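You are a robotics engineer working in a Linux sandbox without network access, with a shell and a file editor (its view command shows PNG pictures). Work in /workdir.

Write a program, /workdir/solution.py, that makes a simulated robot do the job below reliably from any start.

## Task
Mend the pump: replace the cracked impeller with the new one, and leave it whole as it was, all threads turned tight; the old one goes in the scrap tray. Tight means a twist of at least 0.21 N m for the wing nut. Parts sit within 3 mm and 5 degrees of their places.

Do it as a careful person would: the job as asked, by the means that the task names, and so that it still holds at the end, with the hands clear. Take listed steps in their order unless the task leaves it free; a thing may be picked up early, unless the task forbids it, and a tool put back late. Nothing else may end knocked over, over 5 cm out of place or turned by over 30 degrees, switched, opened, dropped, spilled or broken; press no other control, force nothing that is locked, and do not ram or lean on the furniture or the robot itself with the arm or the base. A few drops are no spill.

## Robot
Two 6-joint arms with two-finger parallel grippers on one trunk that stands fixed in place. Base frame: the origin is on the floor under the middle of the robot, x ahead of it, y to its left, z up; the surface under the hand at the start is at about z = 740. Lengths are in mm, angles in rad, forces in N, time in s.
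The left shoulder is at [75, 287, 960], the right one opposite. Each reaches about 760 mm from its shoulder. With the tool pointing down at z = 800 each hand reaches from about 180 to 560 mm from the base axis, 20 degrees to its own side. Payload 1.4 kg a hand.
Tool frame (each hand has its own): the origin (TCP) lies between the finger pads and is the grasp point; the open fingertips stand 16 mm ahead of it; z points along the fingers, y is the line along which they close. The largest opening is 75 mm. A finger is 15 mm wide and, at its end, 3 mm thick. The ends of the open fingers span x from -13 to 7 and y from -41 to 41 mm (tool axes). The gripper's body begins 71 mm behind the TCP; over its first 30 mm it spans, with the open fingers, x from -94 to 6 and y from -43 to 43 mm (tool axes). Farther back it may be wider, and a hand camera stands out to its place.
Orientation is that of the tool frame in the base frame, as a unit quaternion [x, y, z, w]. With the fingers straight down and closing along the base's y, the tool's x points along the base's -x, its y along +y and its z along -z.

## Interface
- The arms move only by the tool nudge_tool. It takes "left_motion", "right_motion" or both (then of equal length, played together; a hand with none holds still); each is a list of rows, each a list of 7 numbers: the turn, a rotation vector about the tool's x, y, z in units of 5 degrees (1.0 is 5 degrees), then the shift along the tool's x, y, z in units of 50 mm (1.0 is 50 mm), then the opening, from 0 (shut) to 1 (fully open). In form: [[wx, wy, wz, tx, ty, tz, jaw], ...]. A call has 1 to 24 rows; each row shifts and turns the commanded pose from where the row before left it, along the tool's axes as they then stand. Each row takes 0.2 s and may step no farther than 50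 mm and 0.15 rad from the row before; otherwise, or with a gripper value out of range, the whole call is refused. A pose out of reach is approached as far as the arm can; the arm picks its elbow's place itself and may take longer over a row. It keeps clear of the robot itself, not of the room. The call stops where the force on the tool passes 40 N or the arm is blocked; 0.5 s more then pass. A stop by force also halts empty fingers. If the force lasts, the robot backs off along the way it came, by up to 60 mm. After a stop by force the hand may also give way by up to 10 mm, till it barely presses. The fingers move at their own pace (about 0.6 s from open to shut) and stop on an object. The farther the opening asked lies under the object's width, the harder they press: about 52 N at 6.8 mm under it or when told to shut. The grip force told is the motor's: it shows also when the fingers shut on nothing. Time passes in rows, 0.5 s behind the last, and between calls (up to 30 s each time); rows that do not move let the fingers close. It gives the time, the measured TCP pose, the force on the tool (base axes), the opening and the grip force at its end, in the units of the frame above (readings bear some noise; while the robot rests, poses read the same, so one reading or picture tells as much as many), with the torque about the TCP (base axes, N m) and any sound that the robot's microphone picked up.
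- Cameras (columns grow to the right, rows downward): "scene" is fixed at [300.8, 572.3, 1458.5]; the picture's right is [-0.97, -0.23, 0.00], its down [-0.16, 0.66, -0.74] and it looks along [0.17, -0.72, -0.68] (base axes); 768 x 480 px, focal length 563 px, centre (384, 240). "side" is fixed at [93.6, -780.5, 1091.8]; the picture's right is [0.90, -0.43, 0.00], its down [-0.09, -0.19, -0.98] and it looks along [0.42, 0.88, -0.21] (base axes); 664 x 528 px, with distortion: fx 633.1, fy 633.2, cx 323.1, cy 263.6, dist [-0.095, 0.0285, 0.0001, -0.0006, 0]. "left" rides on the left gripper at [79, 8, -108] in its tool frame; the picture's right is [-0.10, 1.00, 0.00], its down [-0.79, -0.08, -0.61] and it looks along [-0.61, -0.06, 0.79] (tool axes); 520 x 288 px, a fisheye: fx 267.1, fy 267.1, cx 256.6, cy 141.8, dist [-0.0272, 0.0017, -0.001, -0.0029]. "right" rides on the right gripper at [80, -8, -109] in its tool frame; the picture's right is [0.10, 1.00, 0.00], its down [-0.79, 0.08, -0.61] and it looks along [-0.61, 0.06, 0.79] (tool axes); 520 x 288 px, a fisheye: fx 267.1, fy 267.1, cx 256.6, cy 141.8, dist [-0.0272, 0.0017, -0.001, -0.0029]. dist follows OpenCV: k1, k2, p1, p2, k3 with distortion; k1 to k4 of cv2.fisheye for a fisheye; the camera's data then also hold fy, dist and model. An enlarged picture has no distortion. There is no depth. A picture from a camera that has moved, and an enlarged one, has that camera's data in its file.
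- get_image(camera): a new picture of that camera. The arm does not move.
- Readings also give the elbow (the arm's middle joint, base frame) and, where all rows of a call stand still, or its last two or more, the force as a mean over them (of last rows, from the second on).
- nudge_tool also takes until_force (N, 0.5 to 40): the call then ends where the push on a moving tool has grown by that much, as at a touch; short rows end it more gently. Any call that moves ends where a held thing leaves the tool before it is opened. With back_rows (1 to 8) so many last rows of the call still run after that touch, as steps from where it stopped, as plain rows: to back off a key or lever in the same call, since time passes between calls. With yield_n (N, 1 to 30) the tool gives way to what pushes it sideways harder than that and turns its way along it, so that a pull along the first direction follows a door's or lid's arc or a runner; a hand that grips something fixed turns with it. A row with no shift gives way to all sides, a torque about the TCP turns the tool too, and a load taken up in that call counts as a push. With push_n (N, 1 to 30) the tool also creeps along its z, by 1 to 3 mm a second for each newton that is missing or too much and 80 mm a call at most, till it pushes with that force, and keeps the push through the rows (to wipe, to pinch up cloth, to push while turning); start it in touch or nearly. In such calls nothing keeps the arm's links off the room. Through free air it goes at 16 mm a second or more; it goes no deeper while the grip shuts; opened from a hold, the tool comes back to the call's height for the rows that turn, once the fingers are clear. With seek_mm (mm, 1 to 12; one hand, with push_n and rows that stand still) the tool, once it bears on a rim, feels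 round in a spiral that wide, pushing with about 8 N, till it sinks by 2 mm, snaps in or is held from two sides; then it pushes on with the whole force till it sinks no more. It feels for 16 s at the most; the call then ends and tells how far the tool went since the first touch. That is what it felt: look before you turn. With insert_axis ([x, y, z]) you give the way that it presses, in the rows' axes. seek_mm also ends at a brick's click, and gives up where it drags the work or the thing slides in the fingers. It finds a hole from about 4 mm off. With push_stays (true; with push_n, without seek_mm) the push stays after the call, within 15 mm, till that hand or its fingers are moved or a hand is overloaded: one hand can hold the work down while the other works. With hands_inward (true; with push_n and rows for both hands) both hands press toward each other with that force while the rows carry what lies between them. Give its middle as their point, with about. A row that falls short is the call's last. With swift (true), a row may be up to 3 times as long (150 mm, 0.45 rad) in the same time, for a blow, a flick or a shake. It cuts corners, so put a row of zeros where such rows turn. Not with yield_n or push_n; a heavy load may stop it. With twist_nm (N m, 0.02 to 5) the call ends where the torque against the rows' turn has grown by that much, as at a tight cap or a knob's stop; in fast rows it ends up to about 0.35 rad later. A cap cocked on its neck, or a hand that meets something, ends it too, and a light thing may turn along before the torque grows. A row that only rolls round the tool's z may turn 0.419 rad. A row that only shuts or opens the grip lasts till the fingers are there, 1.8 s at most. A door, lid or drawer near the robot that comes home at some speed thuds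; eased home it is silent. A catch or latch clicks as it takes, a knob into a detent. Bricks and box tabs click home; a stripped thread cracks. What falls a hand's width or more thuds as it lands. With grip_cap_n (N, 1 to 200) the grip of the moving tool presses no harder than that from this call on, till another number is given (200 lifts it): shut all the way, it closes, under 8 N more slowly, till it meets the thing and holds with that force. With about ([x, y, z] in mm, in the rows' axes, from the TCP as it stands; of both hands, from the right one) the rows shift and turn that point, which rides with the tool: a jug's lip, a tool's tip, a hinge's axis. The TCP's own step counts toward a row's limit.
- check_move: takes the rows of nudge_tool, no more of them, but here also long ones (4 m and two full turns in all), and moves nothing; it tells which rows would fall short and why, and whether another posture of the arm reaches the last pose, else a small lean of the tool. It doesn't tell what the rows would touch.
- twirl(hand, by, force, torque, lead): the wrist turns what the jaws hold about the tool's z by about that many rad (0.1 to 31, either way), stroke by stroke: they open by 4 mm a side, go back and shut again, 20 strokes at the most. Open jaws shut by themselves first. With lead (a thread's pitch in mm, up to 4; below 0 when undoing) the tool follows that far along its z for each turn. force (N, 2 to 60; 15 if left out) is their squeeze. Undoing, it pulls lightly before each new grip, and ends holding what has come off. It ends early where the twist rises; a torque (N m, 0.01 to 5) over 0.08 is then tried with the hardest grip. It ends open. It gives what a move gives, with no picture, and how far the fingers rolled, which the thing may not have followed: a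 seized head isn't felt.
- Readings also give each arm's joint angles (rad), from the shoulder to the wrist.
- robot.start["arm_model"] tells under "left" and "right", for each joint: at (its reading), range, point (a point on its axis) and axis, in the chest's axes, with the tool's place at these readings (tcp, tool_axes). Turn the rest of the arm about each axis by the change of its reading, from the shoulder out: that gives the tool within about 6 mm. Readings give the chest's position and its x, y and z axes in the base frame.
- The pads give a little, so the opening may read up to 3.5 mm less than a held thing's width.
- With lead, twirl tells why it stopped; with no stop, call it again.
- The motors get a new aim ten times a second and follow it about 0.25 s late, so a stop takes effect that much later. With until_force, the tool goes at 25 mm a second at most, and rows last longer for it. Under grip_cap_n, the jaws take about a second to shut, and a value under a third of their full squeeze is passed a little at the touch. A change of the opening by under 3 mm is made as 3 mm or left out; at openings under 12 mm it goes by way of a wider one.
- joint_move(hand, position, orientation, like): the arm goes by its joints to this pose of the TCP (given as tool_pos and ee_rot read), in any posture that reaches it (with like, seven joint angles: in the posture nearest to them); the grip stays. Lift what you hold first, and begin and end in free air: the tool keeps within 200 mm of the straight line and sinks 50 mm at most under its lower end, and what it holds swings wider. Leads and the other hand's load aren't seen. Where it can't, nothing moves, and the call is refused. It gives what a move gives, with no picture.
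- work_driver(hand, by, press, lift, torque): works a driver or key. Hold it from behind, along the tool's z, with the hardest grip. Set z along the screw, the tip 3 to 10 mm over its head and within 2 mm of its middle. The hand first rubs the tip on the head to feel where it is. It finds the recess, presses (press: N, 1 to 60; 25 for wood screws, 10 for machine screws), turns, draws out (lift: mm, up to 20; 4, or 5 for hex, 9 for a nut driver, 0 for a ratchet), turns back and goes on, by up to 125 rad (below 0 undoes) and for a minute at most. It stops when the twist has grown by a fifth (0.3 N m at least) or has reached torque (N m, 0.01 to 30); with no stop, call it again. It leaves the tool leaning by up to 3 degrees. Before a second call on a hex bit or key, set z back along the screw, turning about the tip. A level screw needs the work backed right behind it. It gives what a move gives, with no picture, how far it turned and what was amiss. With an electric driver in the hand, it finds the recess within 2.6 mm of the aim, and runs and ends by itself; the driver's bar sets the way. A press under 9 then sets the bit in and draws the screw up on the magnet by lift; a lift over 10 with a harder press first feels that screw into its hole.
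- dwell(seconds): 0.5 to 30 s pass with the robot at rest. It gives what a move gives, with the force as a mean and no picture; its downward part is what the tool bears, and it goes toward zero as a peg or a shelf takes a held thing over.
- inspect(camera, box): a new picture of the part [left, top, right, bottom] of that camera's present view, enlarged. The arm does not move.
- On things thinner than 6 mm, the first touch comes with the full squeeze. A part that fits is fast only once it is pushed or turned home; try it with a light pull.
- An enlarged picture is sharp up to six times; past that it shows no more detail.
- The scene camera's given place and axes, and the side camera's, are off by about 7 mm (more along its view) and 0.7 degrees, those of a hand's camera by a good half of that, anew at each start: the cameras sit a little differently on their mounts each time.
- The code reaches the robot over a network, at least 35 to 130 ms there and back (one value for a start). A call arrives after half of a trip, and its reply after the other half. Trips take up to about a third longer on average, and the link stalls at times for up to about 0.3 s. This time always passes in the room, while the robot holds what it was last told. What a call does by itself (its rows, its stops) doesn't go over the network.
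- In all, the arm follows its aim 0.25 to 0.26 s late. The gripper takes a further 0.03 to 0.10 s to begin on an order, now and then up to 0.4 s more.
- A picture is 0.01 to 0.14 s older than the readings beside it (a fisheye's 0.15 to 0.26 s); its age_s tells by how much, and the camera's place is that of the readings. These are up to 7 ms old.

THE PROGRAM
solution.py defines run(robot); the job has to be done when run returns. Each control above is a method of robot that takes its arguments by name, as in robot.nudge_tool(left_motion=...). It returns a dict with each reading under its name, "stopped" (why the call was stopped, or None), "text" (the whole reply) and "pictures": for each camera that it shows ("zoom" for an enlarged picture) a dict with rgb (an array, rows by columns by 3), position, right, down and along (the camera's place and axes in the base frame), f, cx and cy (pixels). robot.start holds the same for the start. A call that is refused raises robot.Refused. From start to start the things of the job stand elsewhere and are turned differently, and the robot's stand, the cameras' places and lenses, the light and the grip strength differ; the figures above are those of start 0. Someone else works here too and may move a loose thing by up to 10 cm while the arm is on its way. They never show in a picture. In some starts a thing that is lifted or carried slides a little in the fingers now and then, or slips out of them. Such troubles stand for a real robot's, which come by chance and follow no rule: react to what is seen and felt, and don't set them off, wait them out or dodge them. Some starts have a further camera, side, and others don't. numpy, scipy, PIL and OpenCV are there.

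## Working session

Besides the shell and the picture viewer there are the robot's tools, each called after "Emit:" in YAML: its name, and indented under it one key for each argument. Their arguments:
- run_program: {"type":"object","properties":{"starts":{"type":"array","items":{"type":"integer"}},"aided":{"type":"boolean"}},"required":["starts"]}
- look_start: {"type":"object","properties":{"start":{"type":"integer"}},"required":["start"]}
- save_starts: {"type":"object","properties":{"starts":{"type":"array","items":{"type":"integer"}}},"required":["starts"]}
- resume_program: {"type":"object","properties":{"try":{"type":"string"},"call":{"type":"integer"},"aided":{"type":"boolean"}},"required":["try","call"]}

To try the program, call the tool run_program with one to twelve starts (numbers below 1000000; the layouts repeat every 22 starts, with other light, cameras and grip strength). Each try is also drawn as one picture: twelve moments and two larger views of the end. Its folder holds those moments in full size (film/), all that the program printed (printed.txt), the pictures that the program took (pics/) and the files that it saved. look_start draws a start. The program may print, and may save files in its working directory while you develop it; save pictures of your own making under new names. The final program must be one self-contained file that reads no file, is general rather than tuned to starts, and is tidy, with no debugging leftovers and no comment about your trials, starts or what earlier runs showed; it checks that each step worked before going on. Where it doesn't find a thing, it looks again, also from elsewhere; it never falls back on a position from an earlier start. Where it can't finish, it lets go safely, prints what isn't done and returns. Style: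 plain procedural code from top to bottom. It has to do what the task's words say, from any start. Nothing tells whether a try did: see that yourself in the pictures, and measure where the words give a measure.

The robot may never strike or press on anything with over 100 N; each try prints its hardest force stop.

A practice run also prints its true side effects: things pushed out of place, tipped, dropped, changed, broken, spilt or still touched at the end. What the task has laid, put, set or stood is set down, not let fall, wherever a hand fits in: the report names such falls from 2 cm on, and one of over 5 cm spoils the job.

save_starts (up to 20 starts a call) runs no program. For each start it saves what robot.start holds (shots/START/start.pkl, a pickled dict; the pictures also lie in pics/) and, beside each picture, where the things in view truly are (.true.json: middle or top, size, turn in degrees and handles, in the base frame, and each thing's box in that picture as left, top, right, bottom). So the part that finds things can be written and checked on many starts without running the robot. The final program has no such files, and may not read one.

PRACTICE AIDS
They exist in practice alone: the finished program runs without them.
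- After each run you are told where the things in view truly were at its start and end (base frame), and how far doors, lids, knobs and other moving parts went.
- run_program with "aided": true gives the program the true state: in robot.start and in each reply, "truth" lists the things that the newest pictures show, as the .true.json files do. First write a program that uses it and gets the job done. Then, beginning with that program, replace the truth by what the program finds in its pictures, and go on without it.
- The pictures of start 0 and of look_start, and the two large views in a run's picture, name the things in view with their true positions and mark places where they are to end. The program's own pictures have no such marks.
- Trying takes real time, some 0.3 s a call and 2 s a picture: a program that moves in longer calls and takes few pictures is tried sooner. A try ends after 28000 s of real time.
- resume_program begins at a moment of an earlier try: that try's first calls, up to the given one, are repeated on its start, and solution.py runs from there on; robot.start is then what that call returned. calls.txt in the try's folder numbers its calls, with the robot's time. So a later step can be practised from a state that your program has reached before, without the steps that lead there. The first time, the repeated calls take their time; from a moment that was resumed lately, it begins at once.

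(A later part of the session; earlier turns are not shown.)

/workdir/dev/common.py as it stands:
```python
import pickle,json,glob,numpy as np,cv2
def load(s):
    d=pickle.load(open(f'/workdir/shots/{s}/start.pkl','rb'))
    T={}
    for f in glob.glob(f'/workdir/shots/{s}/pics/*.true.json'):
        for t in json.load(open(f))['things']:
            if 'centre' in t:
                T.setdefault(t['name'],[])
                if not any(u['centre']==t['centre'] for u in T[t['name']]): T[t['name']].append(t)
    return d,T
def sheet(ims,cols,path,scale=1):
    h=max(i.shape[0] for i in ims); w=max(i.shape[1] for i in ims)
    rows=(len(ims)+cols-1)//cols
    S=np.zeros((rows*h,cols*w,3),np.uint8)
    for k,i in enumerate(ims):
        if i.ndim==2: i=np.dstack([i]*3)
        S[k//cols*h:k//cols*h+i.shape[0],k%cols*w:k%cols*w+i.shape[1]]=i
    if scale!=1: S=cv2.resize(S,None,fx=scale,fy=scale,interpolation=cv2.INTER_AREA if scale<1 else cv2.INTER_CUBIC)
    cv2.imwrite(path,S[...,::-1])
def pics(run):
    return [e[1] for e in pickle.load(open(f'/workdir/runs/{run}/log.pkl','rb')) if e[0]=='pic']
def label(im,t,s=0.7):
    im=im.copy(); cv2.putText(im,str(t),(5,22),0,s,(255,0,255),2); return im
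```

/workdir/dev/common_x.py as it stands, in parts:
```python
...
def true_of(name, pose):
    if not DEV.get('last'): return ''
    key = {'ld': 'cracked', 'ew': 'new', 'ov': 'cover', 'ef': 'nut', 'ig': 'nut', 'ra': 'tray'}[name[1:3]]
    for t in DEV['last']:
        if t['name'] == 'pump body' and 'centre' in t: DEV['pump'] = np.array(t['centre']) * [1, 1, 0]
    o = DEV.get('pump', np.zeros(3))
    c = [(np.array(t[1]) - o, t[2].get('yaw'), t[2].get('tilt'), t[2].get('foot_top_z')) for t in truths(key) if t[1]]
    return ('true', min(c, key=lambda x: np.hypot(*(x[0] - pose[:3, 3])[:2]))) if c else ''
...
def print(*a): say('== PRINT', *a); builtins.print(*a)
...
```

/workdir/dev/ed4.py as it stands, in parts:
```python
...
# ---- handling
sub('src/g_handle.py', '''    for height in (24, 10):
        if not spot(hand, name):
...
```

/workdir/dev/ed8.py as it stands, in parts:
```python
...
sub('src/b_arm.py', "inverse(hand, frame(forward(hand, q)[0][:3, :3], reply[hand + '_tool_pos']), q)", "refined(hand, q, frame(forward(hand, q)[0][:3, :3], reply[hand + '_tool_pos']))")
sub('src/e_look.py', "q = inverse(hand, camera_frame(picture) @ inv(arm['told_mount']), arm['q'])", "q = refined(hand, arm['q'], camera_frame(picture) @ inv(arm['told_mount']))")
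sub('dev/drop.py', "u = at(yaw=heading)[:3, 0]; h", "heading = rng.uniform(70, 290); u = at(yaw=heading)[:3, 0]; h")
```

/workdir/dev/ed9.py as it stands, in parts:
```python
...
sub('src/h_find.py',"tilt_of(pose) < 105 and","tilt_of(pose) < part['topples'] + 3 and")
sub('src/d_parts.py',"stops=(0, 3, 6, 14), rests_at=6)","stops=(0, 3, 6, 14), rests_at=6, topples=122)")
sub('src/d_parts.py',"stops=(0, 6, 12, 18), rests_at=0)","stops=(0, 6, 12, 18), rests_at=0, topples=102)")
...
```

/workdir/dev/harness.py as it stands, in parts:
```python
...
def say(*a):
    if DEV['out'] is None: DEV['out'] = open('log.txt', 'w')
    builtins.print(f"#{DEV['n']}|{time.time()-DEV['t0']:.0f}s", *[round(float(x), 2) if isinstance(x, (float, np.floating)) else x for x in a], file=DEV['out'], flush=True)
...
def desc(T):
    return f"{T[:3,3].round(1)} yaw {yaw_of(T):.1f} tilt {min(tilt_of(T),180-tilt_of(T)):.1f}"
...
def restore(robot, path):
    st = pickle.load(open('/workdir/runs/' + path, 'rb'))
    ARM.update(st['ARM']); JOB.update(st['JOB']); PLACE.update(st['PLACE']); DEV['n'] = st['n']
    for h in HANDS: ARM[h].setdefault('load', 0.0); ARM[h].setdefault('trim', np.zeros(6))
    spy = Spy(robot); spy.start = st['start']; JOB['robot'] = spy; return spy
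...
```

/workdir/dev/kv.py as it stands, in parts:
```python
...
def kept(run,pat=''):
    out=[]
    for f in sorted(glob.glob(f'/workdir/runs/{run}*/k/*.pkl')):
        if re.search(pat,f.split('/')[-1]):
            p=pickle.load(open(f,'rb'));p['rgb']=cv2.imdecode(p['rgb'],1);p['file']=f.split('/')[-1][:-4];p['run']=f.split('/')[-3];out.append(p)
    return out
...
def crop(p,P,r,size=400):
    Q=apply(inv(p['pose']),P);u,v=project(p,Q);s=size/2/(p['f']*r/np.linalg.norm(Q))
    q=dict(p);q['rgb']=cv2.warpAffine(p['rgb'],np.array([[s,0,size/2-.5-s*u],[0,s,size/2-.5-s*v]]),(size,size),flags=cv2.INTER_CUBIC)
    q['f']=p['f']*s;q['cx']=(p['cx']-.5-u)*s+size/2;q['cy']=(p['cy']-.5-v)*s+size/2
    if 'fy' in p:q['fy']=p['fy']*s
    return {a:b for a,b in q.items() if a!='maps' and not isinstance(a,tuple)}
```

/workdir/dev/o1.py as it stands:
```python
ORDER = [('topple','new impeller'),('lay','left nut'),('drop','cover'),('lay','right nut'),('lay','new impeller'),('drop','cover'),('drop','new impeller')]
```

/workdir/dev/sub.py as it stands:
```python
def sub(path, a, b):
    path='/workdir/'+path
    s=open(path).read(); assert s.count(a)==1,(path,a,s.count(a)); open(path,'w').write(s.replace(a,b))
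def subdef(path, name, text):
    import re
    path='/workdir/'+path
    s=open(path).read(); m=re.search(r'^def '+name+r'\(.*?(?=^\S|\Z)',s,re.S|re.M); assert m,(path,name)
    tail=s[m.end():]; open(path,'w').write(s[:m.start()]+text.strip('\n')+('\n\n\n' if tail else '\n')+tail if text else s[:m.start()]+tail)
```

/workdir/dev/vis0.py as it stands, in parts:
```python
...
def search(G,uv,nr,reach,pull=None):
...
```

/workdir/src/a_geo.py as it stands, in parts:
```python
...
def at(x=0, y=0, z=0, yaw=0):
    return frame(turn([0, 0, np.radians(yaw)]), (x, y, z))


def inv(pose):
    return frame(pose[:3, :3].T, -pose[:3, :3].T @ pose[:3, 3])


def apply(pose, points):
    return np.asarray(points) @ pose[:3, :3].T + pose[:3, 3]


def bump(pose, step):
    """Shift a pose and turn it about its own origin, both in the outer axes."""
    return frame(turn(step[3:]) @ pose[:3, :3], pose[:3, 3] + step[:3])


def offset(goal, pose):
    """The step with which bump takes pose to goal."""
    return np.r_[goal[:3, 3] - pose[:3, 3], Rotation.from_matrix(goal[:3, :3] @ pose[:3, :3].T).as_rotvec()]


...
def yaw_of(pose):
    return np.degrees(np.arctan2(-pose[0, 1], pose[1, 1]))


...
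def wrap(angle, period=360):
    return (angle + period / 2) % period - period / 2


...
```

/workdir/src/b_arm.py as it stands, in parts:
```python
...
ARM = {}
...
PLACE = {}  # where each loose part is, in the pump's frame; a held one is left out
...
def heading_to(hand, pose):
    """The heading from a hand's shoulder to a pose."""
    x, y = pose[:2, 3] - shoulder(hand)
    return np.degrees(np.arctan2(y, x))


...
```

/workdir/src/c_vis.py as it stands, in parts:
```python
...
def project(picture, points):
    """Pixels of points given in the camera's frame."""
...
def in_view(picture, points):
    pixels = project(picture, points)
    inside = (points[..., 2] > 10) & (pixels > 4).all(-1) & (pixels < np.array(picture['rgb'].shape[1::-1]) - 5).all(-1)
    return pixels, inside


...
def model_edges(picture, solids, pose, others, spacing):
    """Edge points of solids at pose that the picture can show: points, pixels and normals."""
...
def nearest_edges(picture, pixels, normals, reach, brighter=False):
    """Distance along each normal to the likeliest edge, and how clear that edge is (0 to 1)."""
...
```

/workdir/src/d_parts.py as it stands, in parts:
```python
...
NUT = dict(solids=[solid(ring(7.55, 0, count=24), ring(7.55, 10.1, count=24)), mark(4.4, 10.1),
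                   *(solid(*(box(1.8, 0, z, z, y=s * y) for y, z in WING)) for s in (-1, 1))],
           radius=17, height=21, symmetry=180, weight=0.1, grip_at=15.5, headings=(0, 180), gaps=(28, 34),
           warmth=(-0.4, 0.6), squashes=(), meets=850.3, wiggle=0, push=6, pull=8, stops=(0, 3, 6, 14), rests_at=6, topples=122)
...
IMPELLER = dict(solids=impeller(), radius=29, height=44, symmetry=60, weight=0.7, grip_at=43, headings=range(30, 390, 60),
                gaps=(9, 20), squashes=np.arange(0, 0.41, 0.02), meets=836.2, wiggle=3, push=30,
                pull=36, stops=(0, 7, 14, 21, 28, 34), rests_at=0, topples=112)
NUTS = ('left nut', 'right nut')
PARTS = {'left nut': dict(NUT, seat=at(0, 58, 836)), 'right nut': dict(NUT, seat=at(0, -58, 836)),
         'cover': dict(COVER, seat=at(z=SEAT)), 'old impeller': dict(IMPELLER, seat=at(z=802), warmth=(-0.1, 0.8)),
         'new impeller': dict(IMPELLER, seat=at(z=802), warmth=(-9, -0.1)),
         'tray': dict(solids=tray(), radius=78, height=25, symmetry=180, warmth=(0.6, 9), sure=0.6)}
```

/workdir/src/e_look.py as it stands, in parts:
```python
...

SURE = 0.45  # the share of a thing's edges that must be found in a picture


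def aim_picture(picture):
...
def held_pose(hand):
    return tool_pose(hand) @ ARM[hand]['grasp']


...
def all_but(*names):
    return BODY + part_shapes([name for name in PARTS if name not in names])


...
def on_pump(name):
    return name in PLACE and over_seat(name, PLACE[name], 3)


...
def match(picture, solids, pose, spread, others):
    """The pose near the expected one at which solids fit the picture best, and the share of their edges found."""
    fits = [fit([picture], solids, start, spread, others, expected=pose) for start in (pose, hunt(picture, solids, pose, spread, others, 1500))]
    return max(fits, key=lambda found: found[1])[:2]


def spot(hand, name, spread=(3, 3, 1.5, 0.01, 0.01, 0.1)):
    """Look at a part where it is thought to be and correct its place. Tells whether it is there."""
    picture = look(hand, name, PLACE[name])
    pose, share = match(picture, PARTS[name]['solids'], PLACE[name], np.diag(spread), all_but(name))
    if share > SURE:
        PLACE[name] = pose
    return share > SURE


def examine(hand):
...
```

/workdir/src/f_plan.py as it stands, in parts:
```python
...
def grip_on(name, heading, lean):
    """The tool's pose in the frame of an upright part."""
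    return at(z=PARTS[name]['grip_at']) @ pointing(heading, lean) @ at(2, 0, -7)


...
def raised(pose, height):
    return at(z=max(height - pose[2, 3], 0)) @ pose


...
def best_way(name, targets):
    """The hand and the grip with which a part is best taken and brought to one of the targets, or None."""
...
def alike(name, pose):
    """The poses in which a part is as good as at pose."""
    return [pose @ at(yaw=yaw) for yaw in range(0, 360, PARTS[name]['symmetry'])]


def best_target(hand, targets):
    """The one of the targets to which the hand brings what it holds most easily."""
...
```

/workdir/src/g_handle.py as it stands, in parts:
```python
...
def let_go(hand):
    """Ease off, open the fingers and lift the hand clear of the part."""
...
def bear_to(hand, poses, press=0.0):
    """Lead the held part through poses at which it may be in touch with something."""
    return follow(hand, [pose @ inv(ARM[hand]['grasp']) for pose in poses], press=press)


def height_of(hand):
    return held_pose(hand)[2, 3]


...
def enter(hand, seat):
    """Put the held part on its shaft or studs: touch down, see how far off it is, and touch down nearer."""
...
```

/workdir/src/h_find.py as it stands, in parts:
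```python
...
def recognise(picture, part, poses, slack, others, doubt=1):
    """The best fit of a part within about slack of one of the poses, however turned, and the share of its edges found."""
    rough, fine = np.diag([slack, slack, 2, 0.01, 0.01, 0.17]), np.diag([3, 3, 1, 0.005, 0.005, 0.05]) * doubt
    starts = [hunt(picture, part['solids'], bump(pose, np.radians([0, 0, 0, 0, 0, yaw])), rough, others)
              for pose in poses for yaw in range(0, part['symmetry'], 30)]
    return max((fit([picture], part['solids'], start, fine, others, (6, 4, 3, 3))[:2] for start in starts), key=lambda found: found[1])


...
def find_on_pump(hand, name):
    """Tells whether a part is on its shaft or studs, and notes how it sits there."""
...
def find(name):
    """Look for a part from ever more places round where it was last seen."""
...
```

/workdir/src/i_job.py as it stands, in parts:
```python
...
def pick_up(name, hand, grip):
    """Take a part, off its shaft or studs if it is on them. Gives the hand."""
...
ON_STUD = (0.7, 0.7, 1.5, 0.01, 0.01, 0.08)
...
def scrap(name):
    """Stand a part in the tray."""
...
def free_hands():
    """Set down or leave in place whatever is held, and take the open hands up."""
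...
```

```bash
cd /workdir/dev; cat > h5.py <<'EOF'
from kv import *
ims=[]
for run,pat in (('034_start108','06(14|17|36)_z'),('034_start110','0275_z')):
  for p in kept(run,pat):
    P=p['place']['right nut']; q=crop(p,apply(P,[0,0,10]),26,380)
    ims.append(label(q['rgb'].copy(),p['file']))
    im=q['rgb'].copy()
    _,px,n=model_edges(p,NUT['solids'],P,p['hand'],4); d,w=nearest_edges(p,px,n,3)
    pts,_,_=model_edges(p,NUT['solids'],P,p['hand'],4); pq=project(q,apply(inv(p['pose']),pts))
    for (u,v),dd,ww in zip(pq.astype(int),d,w): cv2.circle(im,(int(u),int(v)),1,(0,255,0) if abs(dd)<1.2 and ww>.7 else (255,255,0) if abs(dd)<1.2 and ww>.2 else (255,0,0),-1)
    ims.append(im); print(p['file'],p['f'],p['rgb'].shape,np.linalg.norm(p['pose'][:3,3]-P[:3,3]),len(px),(abs(d)<1.2).mean(),w.mean())
sheet(ims,4,'/tmp/a.png',0.9)
EOF
python3 h5.py; cd ..; for f in runs/034_start*/log.txt; do echo $f $(grep -E "spot (left|right) nut" $f | awk '{z=$0; sub(/.*(True|False) +1 /,"",z); split(z,a," "); if ($0 ~ / 75[0-9]\.[0-9]? ?\] yaw/) printf "%s ", a[1]}'); done
```

```text
0614_z 1281.2 (520, 520, 3) 193.4754778340096 352 0.13352272727272727 0.10219272651324357
0617_z 1191.5 (520, 520, 3) 168.50849062422637 378 0.3148148148148148 0.5395343171375367
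0636_z 1182.0 (520, 520, 3) 168.3462270051858 376 0.5132978723404256 0.6993619642763232
0275_z 1317.0 (520, 520, 3) 189.15119422720196 365 0.16986301369863013 0.2045055494630327
runs/034_start102/log.txt 0.64 0.62 0.65 0.62 0.0 0.59 0.65
runs/034_start104/log.txt 0.66 0.46 0.65 0.65 0.5 0.58
runs/034_start105/log.txt 0.56 0.53 0.59 0.63 0.0 0.62 0.66
runs/034_start106/log.txt 0.55 0.6 0.58 0.56 0.63 0.65
runs/034_start107/log.txt 0.62 0.58 0.63 0.63 0.59 0.66
runs/034_start108/log.txt 0.58 0.46 0.59 0.56 0.49 0.44 0.51 0.41 0.49 0.42
runs/034_start109/log.txt 0.67 0.71 0.69 0.67 0.71 0.7
runs/034_start110/log.txt 0.46 0.44 0.49 0.46 0.51 0.55
runs/034_start111/log.txt 0.58 0.62 0.55 0.57 0.63 0.61
runs/034_start112/log.txt 0.67 0.69 0.65 0.68 0.68 0.66
runs/034_start113/log.txt 0.57 0.61 0.61 0.61 0.62 0.62
runs/034_start114/log.txt 0.53 0.58 0.53 0.58 0.59 0.66
```

View /tmp/a.png

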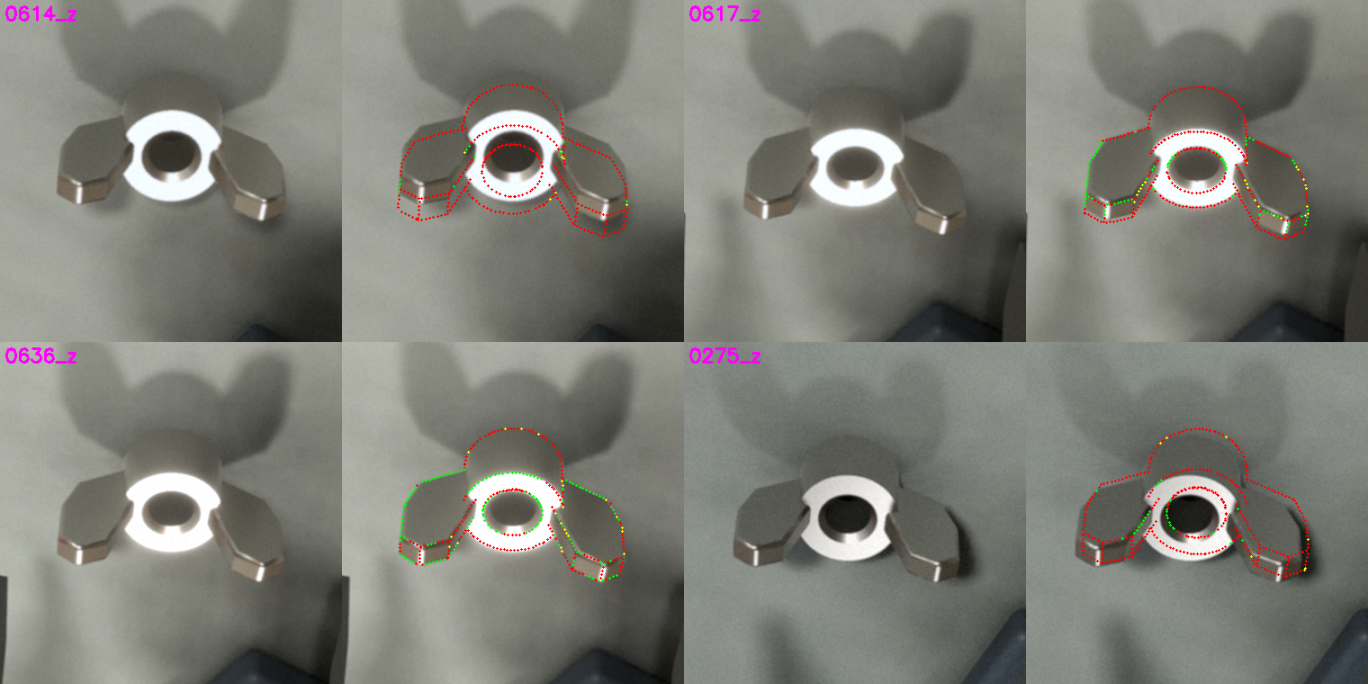

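```bash
cd /workdir; cat > dev/h6.py <<'EOF'
import re,glob
for f in sorted(glob.glob('/workdir/runs/02[3-6]_*/log.txt')+glob.glob('/workdir/runs/034_*/log.txt')):
    t=open(f).read()
    m=re.search(r'done scrap(.*?)done put_on new',t,re.S)
    if not m: continue
    for seg in re.split(r'way new impeller',m.group(1))[1:]:
        if '== entered' not in seg: continue
        w=re.match(r' (\w+) .*tilt ([\d.]+)',seg)
        pre=seg.split('== entered')[0]
        b=[(float(a),[float(v) for v in p.split()]) for a,p in re.findall(r'bear (-?\d+) \[([^\]]*)\]',pre)]
        b=[x for x in b if x[0]>0]
        ex=re.findall(r'examine True.*?tilt ([\d.]+)',pre)
        print(f.split('/')[-2],w.group(1),w.group(2),'maxF',max(x[0] for x in b),'n',len(b),'end',b[-1][1],'maxlat %.1f'%max((x[1][0]**2+x[1][1]**2)**.5 for x in b),'F@810',next((x[0] for x in b if x[1][2]<802-0.15*x[0]),None),'tilts',ex)
EOF
python3 dev/h6.py
cat > dev/h7.py <<'EOF'
from kv import *
ARM.update(left=dict(holds=None),right=dict(holds=None))
rng=np.random.default_rng(0)
res={}
for run in ('034_start108','034_start110','034_start112','034_start104'):
  for p in kept(run,'_z')[::2]:
    PLACE.clear(); PLACE.update(p['place'])
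    def seen(P): 
        px,ok=in_view(p,apply(inv(p['pose']),apply(P,[[0,0,10.]]))); return ok[0] and (abs(px-260)<150).all()
    for name in NUTS:
        seat=PARTS[name]['seat']
        if p['holds']==name:
            P=p['hand'] and None
            continue
        if name in PLACE and seen(PLACE[name]) and p['f']>900:
            where='stud' if on_pump(name) else 'mat'
            sp=np.diag(ON_STUD if where=='stud' else (3,3,1.5,.01,.01,.1))
            P,s=match(p,NUT['solids'],PLACE[name],sp,all_but(name)); res.setdefault(where+' right',[]).append(s)
            if s>.38:
              for tag,D in (('turned',at(yaw=rng.uniform(35,145))),('shifted',at(yaw=rng.uniform(0,360))@at(rng.uniform(12,20))@at(yaw=rng.uniform(0,360)))):
                if where=='mat' or tag=='turned':
                    Q,s=match(p,NUT['solids'],P@D,sp,all_but(name)); o=offset(Q,P)
                    if np.linalg.norm(o[:2])>4 or abs(wrap(yaw_of(Q)-yaw_of(P),180))>12: res.setdefault(where+' '+tag,[]).append(s)
        if not on_pump(name) and seen(seat) and p['holds'] is None:
            poses=[at(z=r)@seat for r in NUT['stops']]
            res.setdefault('bare stud',[]).append(recognise(p,NUT,poses,1.5,all_but(name))[1])
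for k,v in res.items(): print(k,len(v),np.percentile(v,[0,5,50,90,100]))
EOF
cd dev; timeout 550 python3 h7.py
```

```text
025_start1 left 15.0 maxF 30.0 n 29 end [0.6, 1.2, 802.2] maxlat 4.5 F@810 None tilts ['0.7', '0.1', '0.2']
025_start3 right 15.0 maxF 30.0 n 34 end [0.8, -1.4, 802.5] maxlat 5.9 F@810 30.0 tilts ['0.1', '1.3', '0.2', '0.0']
026_start10 right 15.0 maxF 26.0 n 40 end [-0.5, -1.3, 802.2] maxlat 3.5 F@810 22.0 tilts ['0.9', '0.6', '0.3', '0.1', '0.2', '0.3', '0.1', '0.3', '0.1', '0.4', '0.3']
026_start11 left 25.0 maxF 28.0 n 30 end [1.0, -0.8, 802.0] maxlat 3.0 F@810 24.0 tilts ['0.7', '0.4', '0.5', '0.3', '0.5', '0.4', '0.3', '0.4']
026_start12 left 25.0 maxF 20.0 n 15 end [2.1, -1.7, 800.1] maxlat 3.2 F@810 16.0 tilts ['1.3', '0.5', '0.5', '0.2']
026_start13 left 15.0 maxF 30.0 n 17 end [1.1, 2.0, 801.8] maxlat 4.3 F@810 30.0 tilts ['0.4', '0.2']
026_start16 left 15.0 maxF 26.0 n 16 end [1.8, -0.7, 801.9] maxlat 1.9 F@810 22.0 tilts ['0.3', '0.1']
026_start17 left 25.0 maxF 22.0 n 43 end [1.4, -0.9, 801.6] maxlat 3.2 F@810 18.0 tilts ['1.0', '0.3', '0.1', '0.2', '0.6', '0.8', '0.7', '0.1', '0.5', '0.6', '0.5', '0.3', '0.4', '1.0']
026_start18 left 15.0 maxF 28.0 n 17 end [-0.5, 0.8, 803.3] maxlat 3.4 F@810 None tilts ['0.9', '0.8']
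026_start19 left 15.0 maxF 30.0 n 21 end [0.1, 0.6, 800.3] maxlat 4.0 F@810 26.0 tilts ['0.7', '0.5', '0.2', '0.1']
026_start20 left 15.0 maxF 16.0 n 13 end [1.2, -0.2, 801.4] maxlat 1.4 F@810 12.0 tilts ['0.4', '0.2']
026_start21 right 25.0 maxF 16.0 n 16 end [-0.3, 0.5, 802.0] maxlat 2.0 F@810 12.0 tilts ['1.4', '0.3', '0.2']
026_start7 left 15.0 maxF 28.0 n 47 end [0.7, -0.8, 801.6] maxlat 3.3 F@810 24.0 tilts ['0.9', '0.4', '0.3', '0.2', '0.3', '0.3', '0.5', '0.5', '0.3', '0.5', '0.4', '0.5', '0.3']
026_start9 left 15.0 maxF 20.0 n 13 end [0.4, -0.1, 802.0] maxlat 1.6 F@810 16.0 tilts ['0.5', '0.5']
034_start102 left 15.0 maxF 16.0 n 14 end [0.5, -0.4, 801.4] maxlat 1.6 F@810 12.0 tilts ['0.7', '0.6']
034_start104 left 15.0 maxF 28.0 n 16 end [1.1, -0.2, 802.1] maxlat 3.4 F@810 24.0 tilts ['0.8', '0.6']
034_start105 left 25.0 maxF 30.0 n 16 end [2.1, -0.9, 813.8] maxlat 4.7 F@810 None tilts ['0.5', '0.3']
034_start105 right 15.0 maxF 22.0 n 16 end [1.7, 0.4, 800.2] maxlat 1.7 F@810 18.0 tilts ['0.5', '0.7']
034_start106 left 15.0 maxF 20.0 n 15 end [1.1, -0.1, 801.2] maxlat 2.7 F@810 16.0 tilts ['0.3', '0.8']
034_start107 left 15.0 maxF 30.0 n 16 end [-0.4, -1.0, 801.5] maxlat 4.2 F@810 26.0 tilts ['0.4', '0.8']
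034_start108 left 15.0 maxF 18.0 n 13 end [0.8, -0.4, 801.2] maxlat 1.2 F@810 14.0 tilts ['0.5', '0.4']
034_start109 right 25.0 maxF 30.0 n 14 end [5.0, 1.7, 825.9] maxlat 5.3 F@810 None tilts ['0.5', '3.9']
034_start109 right 15.0 maxF 28.0 n 16 end [0.2, -1.3, 799.5] maxlat 3.5 F@810 26.0 tilts ['0.7', '0.5']
034_start110 left 25.0 maxF 28.0 n 17 end [1.5, -0.5, 801.3] maxlat 3.2 F@810 24.0 tilts ['0.8', '0.2']
034_start111 left 15.0 maxF 30.0 n 17 end [1.8, 0.6, 801.5] maxlat 5.2 F@810 30.0 tilts ['0.7', '0.1']
034_start112 right 15.0 maxF 20.0 n 14 end [0.7, 0.3, 800.2] maxlat 1.6 F@810 16.0 tilts ['0.4', '0.5']
034_start113 right 15.0 maxF 28.0 n 16 end [0.5, -0.8, 802.4] maxlat 4.3 F@810 None tilts ['0.2', '1.4']
034_start114 right 15.0 maxF 30.0 n 17 end [1.0, 1.2, 800.8] maxlat 3.5 F@810 30.0 tilts ['1.2', '1.0']
stud right 126 [0.25 0.53 0.65 0.72 0.78]
stud turned 125 [0.19 0.24 0.32 0.38 0.46]
mat right 15 [0.41 0.44 0.55 0.66 0.67]
mat turned 15 [0.18 0.19 0.24 0.32 0.34]
mat shifted 15 [0.03 0.03 0.07 0.17 0.23]
bare stud 10 [0.   0.08 0.26 0.37 0.47]
```

```bash
cd /workdir; cat > dev/h8.py <<'EOF'
import re,glob,numpy as np
np.set_printoptions(precision=3,suppress=True,linewidth=200)
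R=[]
for f in sorted(glob.glob('/workdir/runs/026_*/log.txt')+glob.glob('/workdir/runs/034_*/log.txt')):
    t=open(f).read()
    m=re.search(r'done scrap(.*?)done put_on new',t,re.S)
    st=[float(v) for v in re.findall(r'anchor \[([^\]]*)\]',t)[0].split()]
    for seg in re.split(r'way new impeller',m.group(1))[1:]:
        if '== entered' not in seg: continue
        w=re.match(r' (\w+) .*tilt ([\d.]+)',seg); side=1 if w.group(1)=='left' else -1
        h=np.arctan2(st[1]-side*287,st[0]-75); u=np.array([[np.cos(h),np.sin(h)],[-np.sin(h),np.cos(h)]])
        yaw=float(re.search(r'let go .*? yaw (\S+)',seg).group(1))
        rows=[]
        for a,p,F in re.findall(r'bear (-?\d+) \[([^\]]*)\].*?F \[([^\]]*)\]',seg.split('== entered')[0]):
            p=np.array(p.split(),float);F=np.array(F.split(),float)
            if p[2]<812 and float(a)>=10: rows.append([float(a),*(u@p[:2]),p[2],*(u@F[:2]),F[2]])
        if rows:
            r=np.array(rows); print(f.split('/')[-2],w.group(1),w.group(2),'reach %.0f twist %.0f'%(np.hypot(st[1]-side*287,st[0]-75),yaw-np.degrees(h)),r[-2:].mean(0).round(1)); R+=rows
R=np.array(R); X=np.c_[np.ones(len(R)),R[:,6]]
for k in (1,2,4,5): c=np.linalg.lstsq(X,R[:,k],rcond=None)[0]; print(k,c,(R[:,k]-X@c).std())
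EOF
python3 dev/h8.py
```

```text
026_start10 right 15.0 reach 382 twist 3 [ 24.   -2.5  -1.3 798.4  -0.4   0.2  20.5]
026_start11 left 25.0 reach 484 twist 8 [ 26.   -1.9  -0.7 796.5  -2.6  -0.7  23. ]
026_start12 left 25.0 reach 528 twist 13 [ 18.    1.3  -2.4 796.2   0.4   1.   15.5]
026_start13 left 15.0 reach 410 twist 67 [ 28.   -3.2   1.2 797.2  -1.5  -0.5  23.5]
026_start16 left 15.0 reach 468 twist 15 [ 24.   -1.3  -0.3 797.8  -2.1   0.7  20.5]
026_start17 left 25.0 reach 476 twist 6 [ 20.   -0.3  -0.3 798.4  -2.5   0.   17. ]
026_start18 left 15.0 reach 478 twist 8 [ 26.   -2.8   0.8 798.6  -3.3  -0.7  23. ]
026_start19 left 15.0 reach 410 twist 65 [ 28.   -3.3   0.6 795.9   1.9   0.7  24. ]
026_start20 left 15.0 reach 486 twist 7 [ 14.   -0.2  -0.6 799.   -1.4   0.2  11.5]
026_start21 right 25.0 reach 424 twist 7 [ 14.   -1.6   0.7 799.4  -1.8  -0.3  13.5]
026_start7 left 15.0 reach 487 twist 16 [ 26.   -2.   -1.2 795.8  -0.7  -0.   23. ]
026_start9 left 15.0 reach 477 twist 7 [ 18.   -1.1   0.5 798.6  -2.8   0.4  15.5]
034_start102 left 15.0 reach 482 twist -3 [ 14.    0.2   0.1 798.6  -0.9  -0.5  11. ]
034_start104 left 15.0 reach 469 twist 15 [ 26.   -2.1  -0.8 797.3   1.8  -0.3  23.5]
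034_start105 left 25.0 reach 475 twist 7 [ 30.   -4.7   0.2 803.4  -5.1  -0.7  30. ]
034_start105 right 15.0 reach 480 twist -7 [ 20.    0.3  -0.1 796.3   0.4  -0.3  17.5]
034_start106 left 15.0 reach 473 twist 7 [ 18.   -0.7   2.4 798.7   2.9   0.3  15. ]
034_start107 left 15.0 reach 412 twist 66 [ 28.   -3.7  -1.4 796.8   0.7  -0.1  26.5]
034_start108 left 15.0 reach 487 twist 6 [ 16.   -0.8  -0.3 798.3  -3.   -1.   13.5]
034_start109 right 15.0 reach 423 twist 7 [ 26.   -2.8  -0.4 794.2  -1.4   0.6  22.5]
034_start110 left 25.0 reach 518 twist 13 [ 26.   -2.    1.  794.2  -2.9  -1.3  23. ]
034_start111 left 15.0 reach 406 twist 66 [ 30.   -4.7   1.6 794.2  -2.2  -0.3  26. ]
034_start112 right 15.0 reach 429 twist 4 [ 18.   -0.4  -0.4 798.4   0.2   0.5  17.5]
034_start113 right 15.0 reach 376 twist 1 [ 26.   -3.1  -0.1 799.4  -0.7  -0.2  24. ]
034_start114 right 15.0 reach 386 twist 2 [ 28.   -2.5  -0.4 797.4  -1.3   0.7  25.5]
1 [ 2.443 -0.206] 0.9225706638246532
2 [-0.05 -0.  ] 0.9972681680940725
4 [ 0.551 -0.08 ] 2.337833191035397
5 [ 0.093 -0.007] 0.671277505905517
```

```bash
cd /workdir; cat > dev/h9.py <<'EOF'
import re,glob,numpy as np
np.set_printoptions(precision=2,suppress=True,linewidth=200)
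res={}
for f in sorted(glob.glob('/workdir/runs/026_*/log.txt')+glob.glob('/workdir/runs/034_*/log.txt')):
    for l in open(f):
        m=re.search(r'examine (True|False) (\S+) (\S+) (\d+) (\S+) \[([^\]]*)\]',l)
        if m:
            p=np.array(m.group(6).split(),float); t=re.search(r'\[([\d.]+), ([\d.]+)\]\)\)',l); h=float(t.group(2))-float(t.group(1)) if t else 0
            kind='imp' if float(m.group(3))<22 else 'nut' if (abs(p[1])>40 and p[2]>820) else 'cover' if p[2]>820 else 'nut/cover low %d'%round(h)
            res.setdefault('examine '+kind,[]).append((float(m.group(5)),f.split('/')[-2],l.split('|')[0]))
        m=re.search(r'spot (.*) (True|False) (\d+) (\S+) \[([^\]]*)\]',l)
        if m:
            p=np.array(m.group(5).split(),float)
            res.setdefault('spot '+m.group(1)+(' high' if p[2]>790 else ' low'),[]).append((float(m.group(4)),f.split('/')[-2],l.split('|')[0]))
        m=re.search(r'bearings (True|False) (\S+) (\S+)',l)
        if m: res.setdefault('bearings '+m.group(2),[]).append((float(m.group(3)),f.split('/')[-2],l.split('|')[0]))
for k,v in sorted(res.items()):
    v.sort(); print(k,len(v),np.percentile([x[0] for x in v],[5,50,95]),[(a,b[9:],c) for a,b,c in v[:6]])
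EOF
python3 dev/h9.py
```

```text
bearings 2.5 2442 [0.53 0.64 0.78] [(0.0, '17', '#400'), (0.0, '112', '#342'), (0.0, '112', '#345'), (0.31, '112', '#639'), (0.32, '109', '#656'), (0.38, '114', '#267')]
bearings 4 134 [0.55 0.63 0.7 ] [(0.49, '19', '#25'), (0.51, '19', '#355'), (0.51, '9', '#390'), (0.52, '19', '#351'), (0.53, '17', '#392'), (0.53, '9', '#414')]
bearings 8 54 [0.59 0.65 0.73] [(0.57, '104', '#38'), (0.58, '12', '#22'), (0.58, '108', '#657'), (0.59, '16', '#39'), (0.59, '102', '#39'), (0.59, '110', '#38')]
examine cover 48 [0.65 0.71 0.8 ] [(0.61, '110', '#409'), (0.65, '108', '#442'), (0.65, '110', '#404'), (0.66, '21', '#394'), (0.66, '9', '#436'), (0.67, '9', '#431')]
examine imp 139 [0.52 0.63 0.74] [(0.48, '12', '#339'), (0.48, '17', '#531'), (0.49, '21', '#350'), (0.5, '12', '#348'), (0.51, '12', '#344'), (0.51, '17', '#524')]
examine nut 96 [0.6  0.72 0.8 ] [(0.55, '106', '#428'), (0.55, '110', '#438'), (0.57, '18', '#547'), (0.59, '9', '#460'), (0.59, '9', '#465'), (0.6, '104', '#603')]
examine nut/cover low 21 35 [0.59 0.7  0.81] [(0.57, '18', '#158'), (0.58, '108', '#298'), (0.6, '19', '#267'), (0.6, '9', '#153'), (0.62, '21', '#263'), (0.62, '106', '#158')]
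examine nut/cover low 22 13 [0.64 0.7  0.8 ] [(0.64, '11', '#155'), (0.64, '20', '#154'), (0.65, '17', '#164'), (0.65, '104', '#149'), (0.68, '9', '#276'), (0.7, '111', '#156')]
examine nut/cover low 23 6 [0.68 0.73 0.81] [(0.68, '19', '#293'), (0.69, '11', '#304'), (0.73, '112', '#298'), (0.74, '17', '#302'), (0.79, '12', '#283'), (0.81, '109', '#286')]
examine nut/cover low 24 11 [0.61 0.72 0.77] [(0.57, '104', '#303'), (0.65, '21', '#288'), (0.69, '9', '#302'), (0.7, '102', '#324'), (0.7, '113', '#293'), (0.72, '105', '#296')]
examine nut/cover low 25 5 [0.63 0.67 0.7 ] [(0.62, '108', '#323'), (0.65, '110', '#299'), (0.67, '16', '#297'), (0.68, '111', '#303'), (0.71, '107', '#297')]
examine nut/cover low 26 1 [0.78 0.78 0.78] [(0.78, '13', '#299')]
spot cover high 72 [0.62 0.66 0.69] [(0.58, '9', '#446'), (0.61, '9', '#292'), (0.61, '102', '#441'), (0.62, '112', '#449'), (0.62, '114', '#412'), (0.63, '11', '#293')]
spot cover low 77 [0.62 0.7  0.76] [(0.03, '113', '#379'), (0.11, '114', '#376'), (0.61, '21', '#382'), (0.61, '108', '#429'), (0.62, '108', '#330'), (0.62, '114', '#387')]
spot left nut high 717 [0.57 0.66 0.74] [(0.48, '110', '#446'), (0.51, '9', '#57'), (0.52, '16', '#541'), (0.52, '111', '#113'), (0.53, '19', '#137'), (0.53, '111', '#125')]
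spot left nut low 72 [0.5  0.61 0.67] [(0.46, '110', '#151'), (0.46, '110', '#426'), (0.49, '9', '#160'), (0.49, '110', '#423'), (0.5, '21', '#166'), (0.51, '21', '#408')]
spot new impeller high 32 [0.4  0.79 0.89] [(0.13, '109', '#367'), (0.21, '105', '#382'), (0.55, '12', '#372'), (0.55, '9', '#384'), (0.61, '20', '#382'), (0.64, '21', '#375')]
spot new impeller low 55 [0.68 0.75 0.78] [(0.0, '13', '#352'), (0.0, '108', '#374'), (0.68, '19', '#387'), (0.68, '19', '#390'), (0.68, '111', '#355'), (0.69, '111', '#358')]
spot old impeller high 48 [0.71 0.79 0.84] [(0.56, '102', '#337'), (0.63, '18', '#309'), (0.71, '104', '#314'), (0.71, '108', '#337'), (0.73, '104', '#317'), (0.74, '21', '#302')]
spot old impeller low 34 [0.62 0.69 0.72] [(0.03, '17', '#358'), (0.59, '19', '#379'), (0.64, '104', '#345'), (0.65, '16', '#337'), (0.65, '110', '#341'), (0.66, '102', '#369')]
spot right nut high 703 [0.58 0.67 0.74] [(0.25, '104', '#710'), (0.27, '12', '#729'), (0.52, '19', '#184'), (0.52, '108', '#255'), (0.54, '104', '#177'), (0.54, '104', '#630')]
spot right nut low 78 [0.44 0.6  0.7 ] [(0.0, '102', '#629'), (0.0, '105', '#638'), (0.41, '108', '#636'), (0.42, '108', '#679'), (0.44, '108', '#617'), (0.44, '110', '#275')]
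spot tray low 51 [0.6  0.93 0.96] [(0.17, '17', '#332'), (0.4, '17', '#407'), (0.58, '19', '#329'), (0.62, '11', '#350'), (0.65, '102', '#360'), (0.67, '11', '#339')]
```

```bash
cd /workdir; cp -r src bak/src_034; cd dev; cat > ed11.py <<'EOF'
from sub import *
sub('src/e_look.py',"""    pose, share = match(picture, PARTS[name]['solids'], PLACE[name], np.diag(spread), all_but(name))
    if share > SURE:
        PLACE[name] = pose
    return share > SURE
""","""    pose, share = match(picture, PARTS[name]['solids'], PLACE[name], np.diag(spread), all_but(name))
    there = share > (FAINT if name in NUTS and not on_pump(name) else SURE)
    if there:
        PLACE[name] = pose
    return there
""")
sub('src/e_look.py',"""SURE = 0.45  # the share of a thing's edges that must be found in a picture
""","""SURE = 0.45  # the share of a thing's edges that must be found in a picture
FAINT = 0.34  # the same for a shiny nut that mirrors the mat
""")
sub('src/e_look.py',"""        if share > SURE:
            arm['grasp']""","""        if share > 0.9 * SURE:
            arm['grasp']""")
subdef('src/g_handle.py','push_on','''
def bent(hand, pose, force):
    """Where the held part seems to be when it is at pose and the links bend, unseen by the motors, under a push."""
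    outward, across = at(yaw=heading_to(hand, pose))[:3, :2].T
    return bump(pose, force * np.r_[-0.13 * outward, 0.0009 * across])


def push_on(hand, seat, most):
    """Push the held part down as far as it goes, with a slight wiggle and no more force than it takes."""
    part = PARTS[ARM[hand]['holds']]
    force, shift = 2, np.zeros(2)
    while force <= most:
        before = height_of(hand)
        below = bent(hand, raised(seat, before - 4), force)
        wiggle = [at(np.cos(a), np.sin(a)) @ below @ at(yaw=part['wiggle'] * np.sin(a)) for a in np.arange(6) * np.pi / 3]
        if bear_to(hand, [at(*shift) @ pose for pose in (wiggle if before > part['meets'] - 4 and force < 12 else []) + [below]], force):
            return
        shift = np.clip(shift + 0.6 * offset(below, held_pose(hand))[:2], -5, 5)
        went = before - height_of(hand)
        if went < 3 and height_of(hand) < seat[2, 3] - 0.15 * force:
            most = min(most, force + 4)
        force += 4 if went < 3 else -2 if went > 10 and force > 2 else 0
    bear_to(hand, [raised(seat, height_of(hand) + 0.25 * most - 2)] * 2, 1)
''')
sub('src/d_parts.py',"wiggle=3, push=30","wiggle=3, push=34")
EOF
python3 ed11.py
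cat > p1.py <<'EOF'
import re
_new_push = push_on
def old_push(hand, seat, most):
    part = PARTS[ARM[hand]['holds']]
    force = 2
    while force <= most:
        before = height_of(hand)
        below = raised(seat, before - 4)
        wiggle = [at(np.cos(a), np.sin(a)) @ below @ at(yaw=part['wiggle'] * np.sin(a)) for a in np.arange(6) * np.pi / 3]
        if bear_to(hand, (wiggle if before > part['meets'] - 4 and force < 12 else []) + [below], force):
            return
        went = before - height_of(hand)
        if went < 3 and height_of(hand) < seat[2, 3] - 0.15 * force:
            most = min(most, force + 4)
        force += 4 if went < 3 else -2 if went > 10 and force > 2 else 0
    bear_to(hand, [raised(seat, height_of(hand) + 0.25 * most - 2)] * 2, 1)
def run(robot):
    global push_on
    robot = restore(robot, CP); name = 'new impeller'
    try:
        for k, (kind, lean) in enumerate([('new', 25), ('old', 25), ('new', 25), ('old', 25), ('new', 15), ('old', 15), ('new', 25), ('old', 25)]):
            push_on = _new_push if kind == 'new' else old_push
            try:
                seats = alike(name, PARTS[name]['seat']); hand, grip = best_way(name, seats) if not k else (hand, None)
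                heading = min(PARTS[name]['headings'], key=lambda h: abs(wrap(yaw_of(PLACE[name]) + h - heading_to(hand, PLACE[name]))))
                pick_up(name, hand, grip_on(name, heading, lean))
                say('== trial', kind, lean)
                enter(hand, best_target(hand, seats)); let_go(hand)
                say('== result', kind, lean, find_on_pump(hand, name), desc(PLACE[name]), true_of(name, PLACE[name]))
            except Trouble as e: say('== trouble', e); free_hands(); find(name)
    except Exception:
        import traceback; say(traceback.format_exc())
EOF
cd ..; echo "CP='034_start105/cp_338.pkl'" > dev/o1.py; ./build.sh dev/common_x.py dev/p1.py dev/o1.py; ls runs/034_start105/cp* runs/034_start109/cp* runs/034_start111/cp*
```

```text
runs/034_start105/cp_164.pkl
runs/034_start105/cp_277.pkl
runs/034_start105/cp_303.pkl
runs/034_start105/cp_338.pkl
runs/034_start105/cp_443.pkl
runs/034_start105/cp_474.pkl
runs/034_start105/cp_632.pkl
runs/034_start105/cp_804.pkl
runs/034_start105/cp_s46.pkl
runs/034_start109/cp_157.pkl
runs/034_start109/cp_269.pkl
runs/034_start109/cp_293.pkl
runs/034_start109/cp_327.pkl
runs/034_start109/cp_421.pkl
runs/034_start109/cp_451.pkl
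runs/034_start109/cp_649.pkl
runs/034_start109/cp_807.pkl
runs/034_start109/cp_s46.pkl
runs/034_start111/cp_163.pkl
runs/034_start111/cp_284.pkl
runs/034_start111/cp_310.pkl
runs/034_start111/cp_349.pkl
runs/034_start111/cp_394.pkl
runs/034_start111/cp_423.pkl
runs/034_start111/cp_583.pkl
runs/034_start111/cp_723.pkl
runs/034_start111/cp_s47.pkl
```

Emit:
resume_program:
  try: "034_start105"
  call: 338
  aided: true

```text
start 105: the program ran to its end; ended at 966 s after 391 calls; force stops 1, the hardest at 40 N; side effects: none; picture: runs/035_start105/film.png
truly, at the start (base frame, mm): new impeller middle [432.0, 250.0, 774.0], turned 43.0 degrees; pump cover middle [455.0, 0.0, 843.0], turned -90.0 degrees; wing nut middle [455.0, 58.0, 846.0], turned -90.0 degrees; wing nut middle [455.0, -58.0, 846.0], turned -90.0 degrees; scrap tray top [525.0, -230.0, 756.0], turned -90.0 degrees; pump body middle [455.0, 0.0, 801.0], turned -90.0 degrees; pump work board middle [455.0, 0.0, 750.0], turned -90.0 degrees; scrap tray middle [525.0, -230.0, 764.0], turned -90.0 degrees
truly, at the end (base frame, mm): new impeller middle [454.0, 1.0, 831.0], turned 30.0 degrees; pump cover middle [529.0, 163.0, 763.0], turned -75.0 degrees; wing nut middle [380.0, 118.0, 762.0], turned 62.0 degrees; wing nut middle [384.0, -118.0, 762.0], turned 120.0 degrees; cracked impeller middle [525.0, -228.0, 778.0], turned -90.0 degrees; scrap tray top [525.0, -230.0, 756.0], turned -90.0 degrees; pump body middle [453.0, 1.0, 801.0], turned -90.0 degrees; pump work board middle [455.0, 0.0, 750.0], turned -90.0 degrees; scrap tray middle [525.0, -230.0, 764.0], turned -90.0 degrees; pump leaflet middle [750.0, 6.0, 873.0], turned -92.0 degrees; lamp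 work board middle [450.0, 0.0, 516.0], turned -90.0 degrees
```

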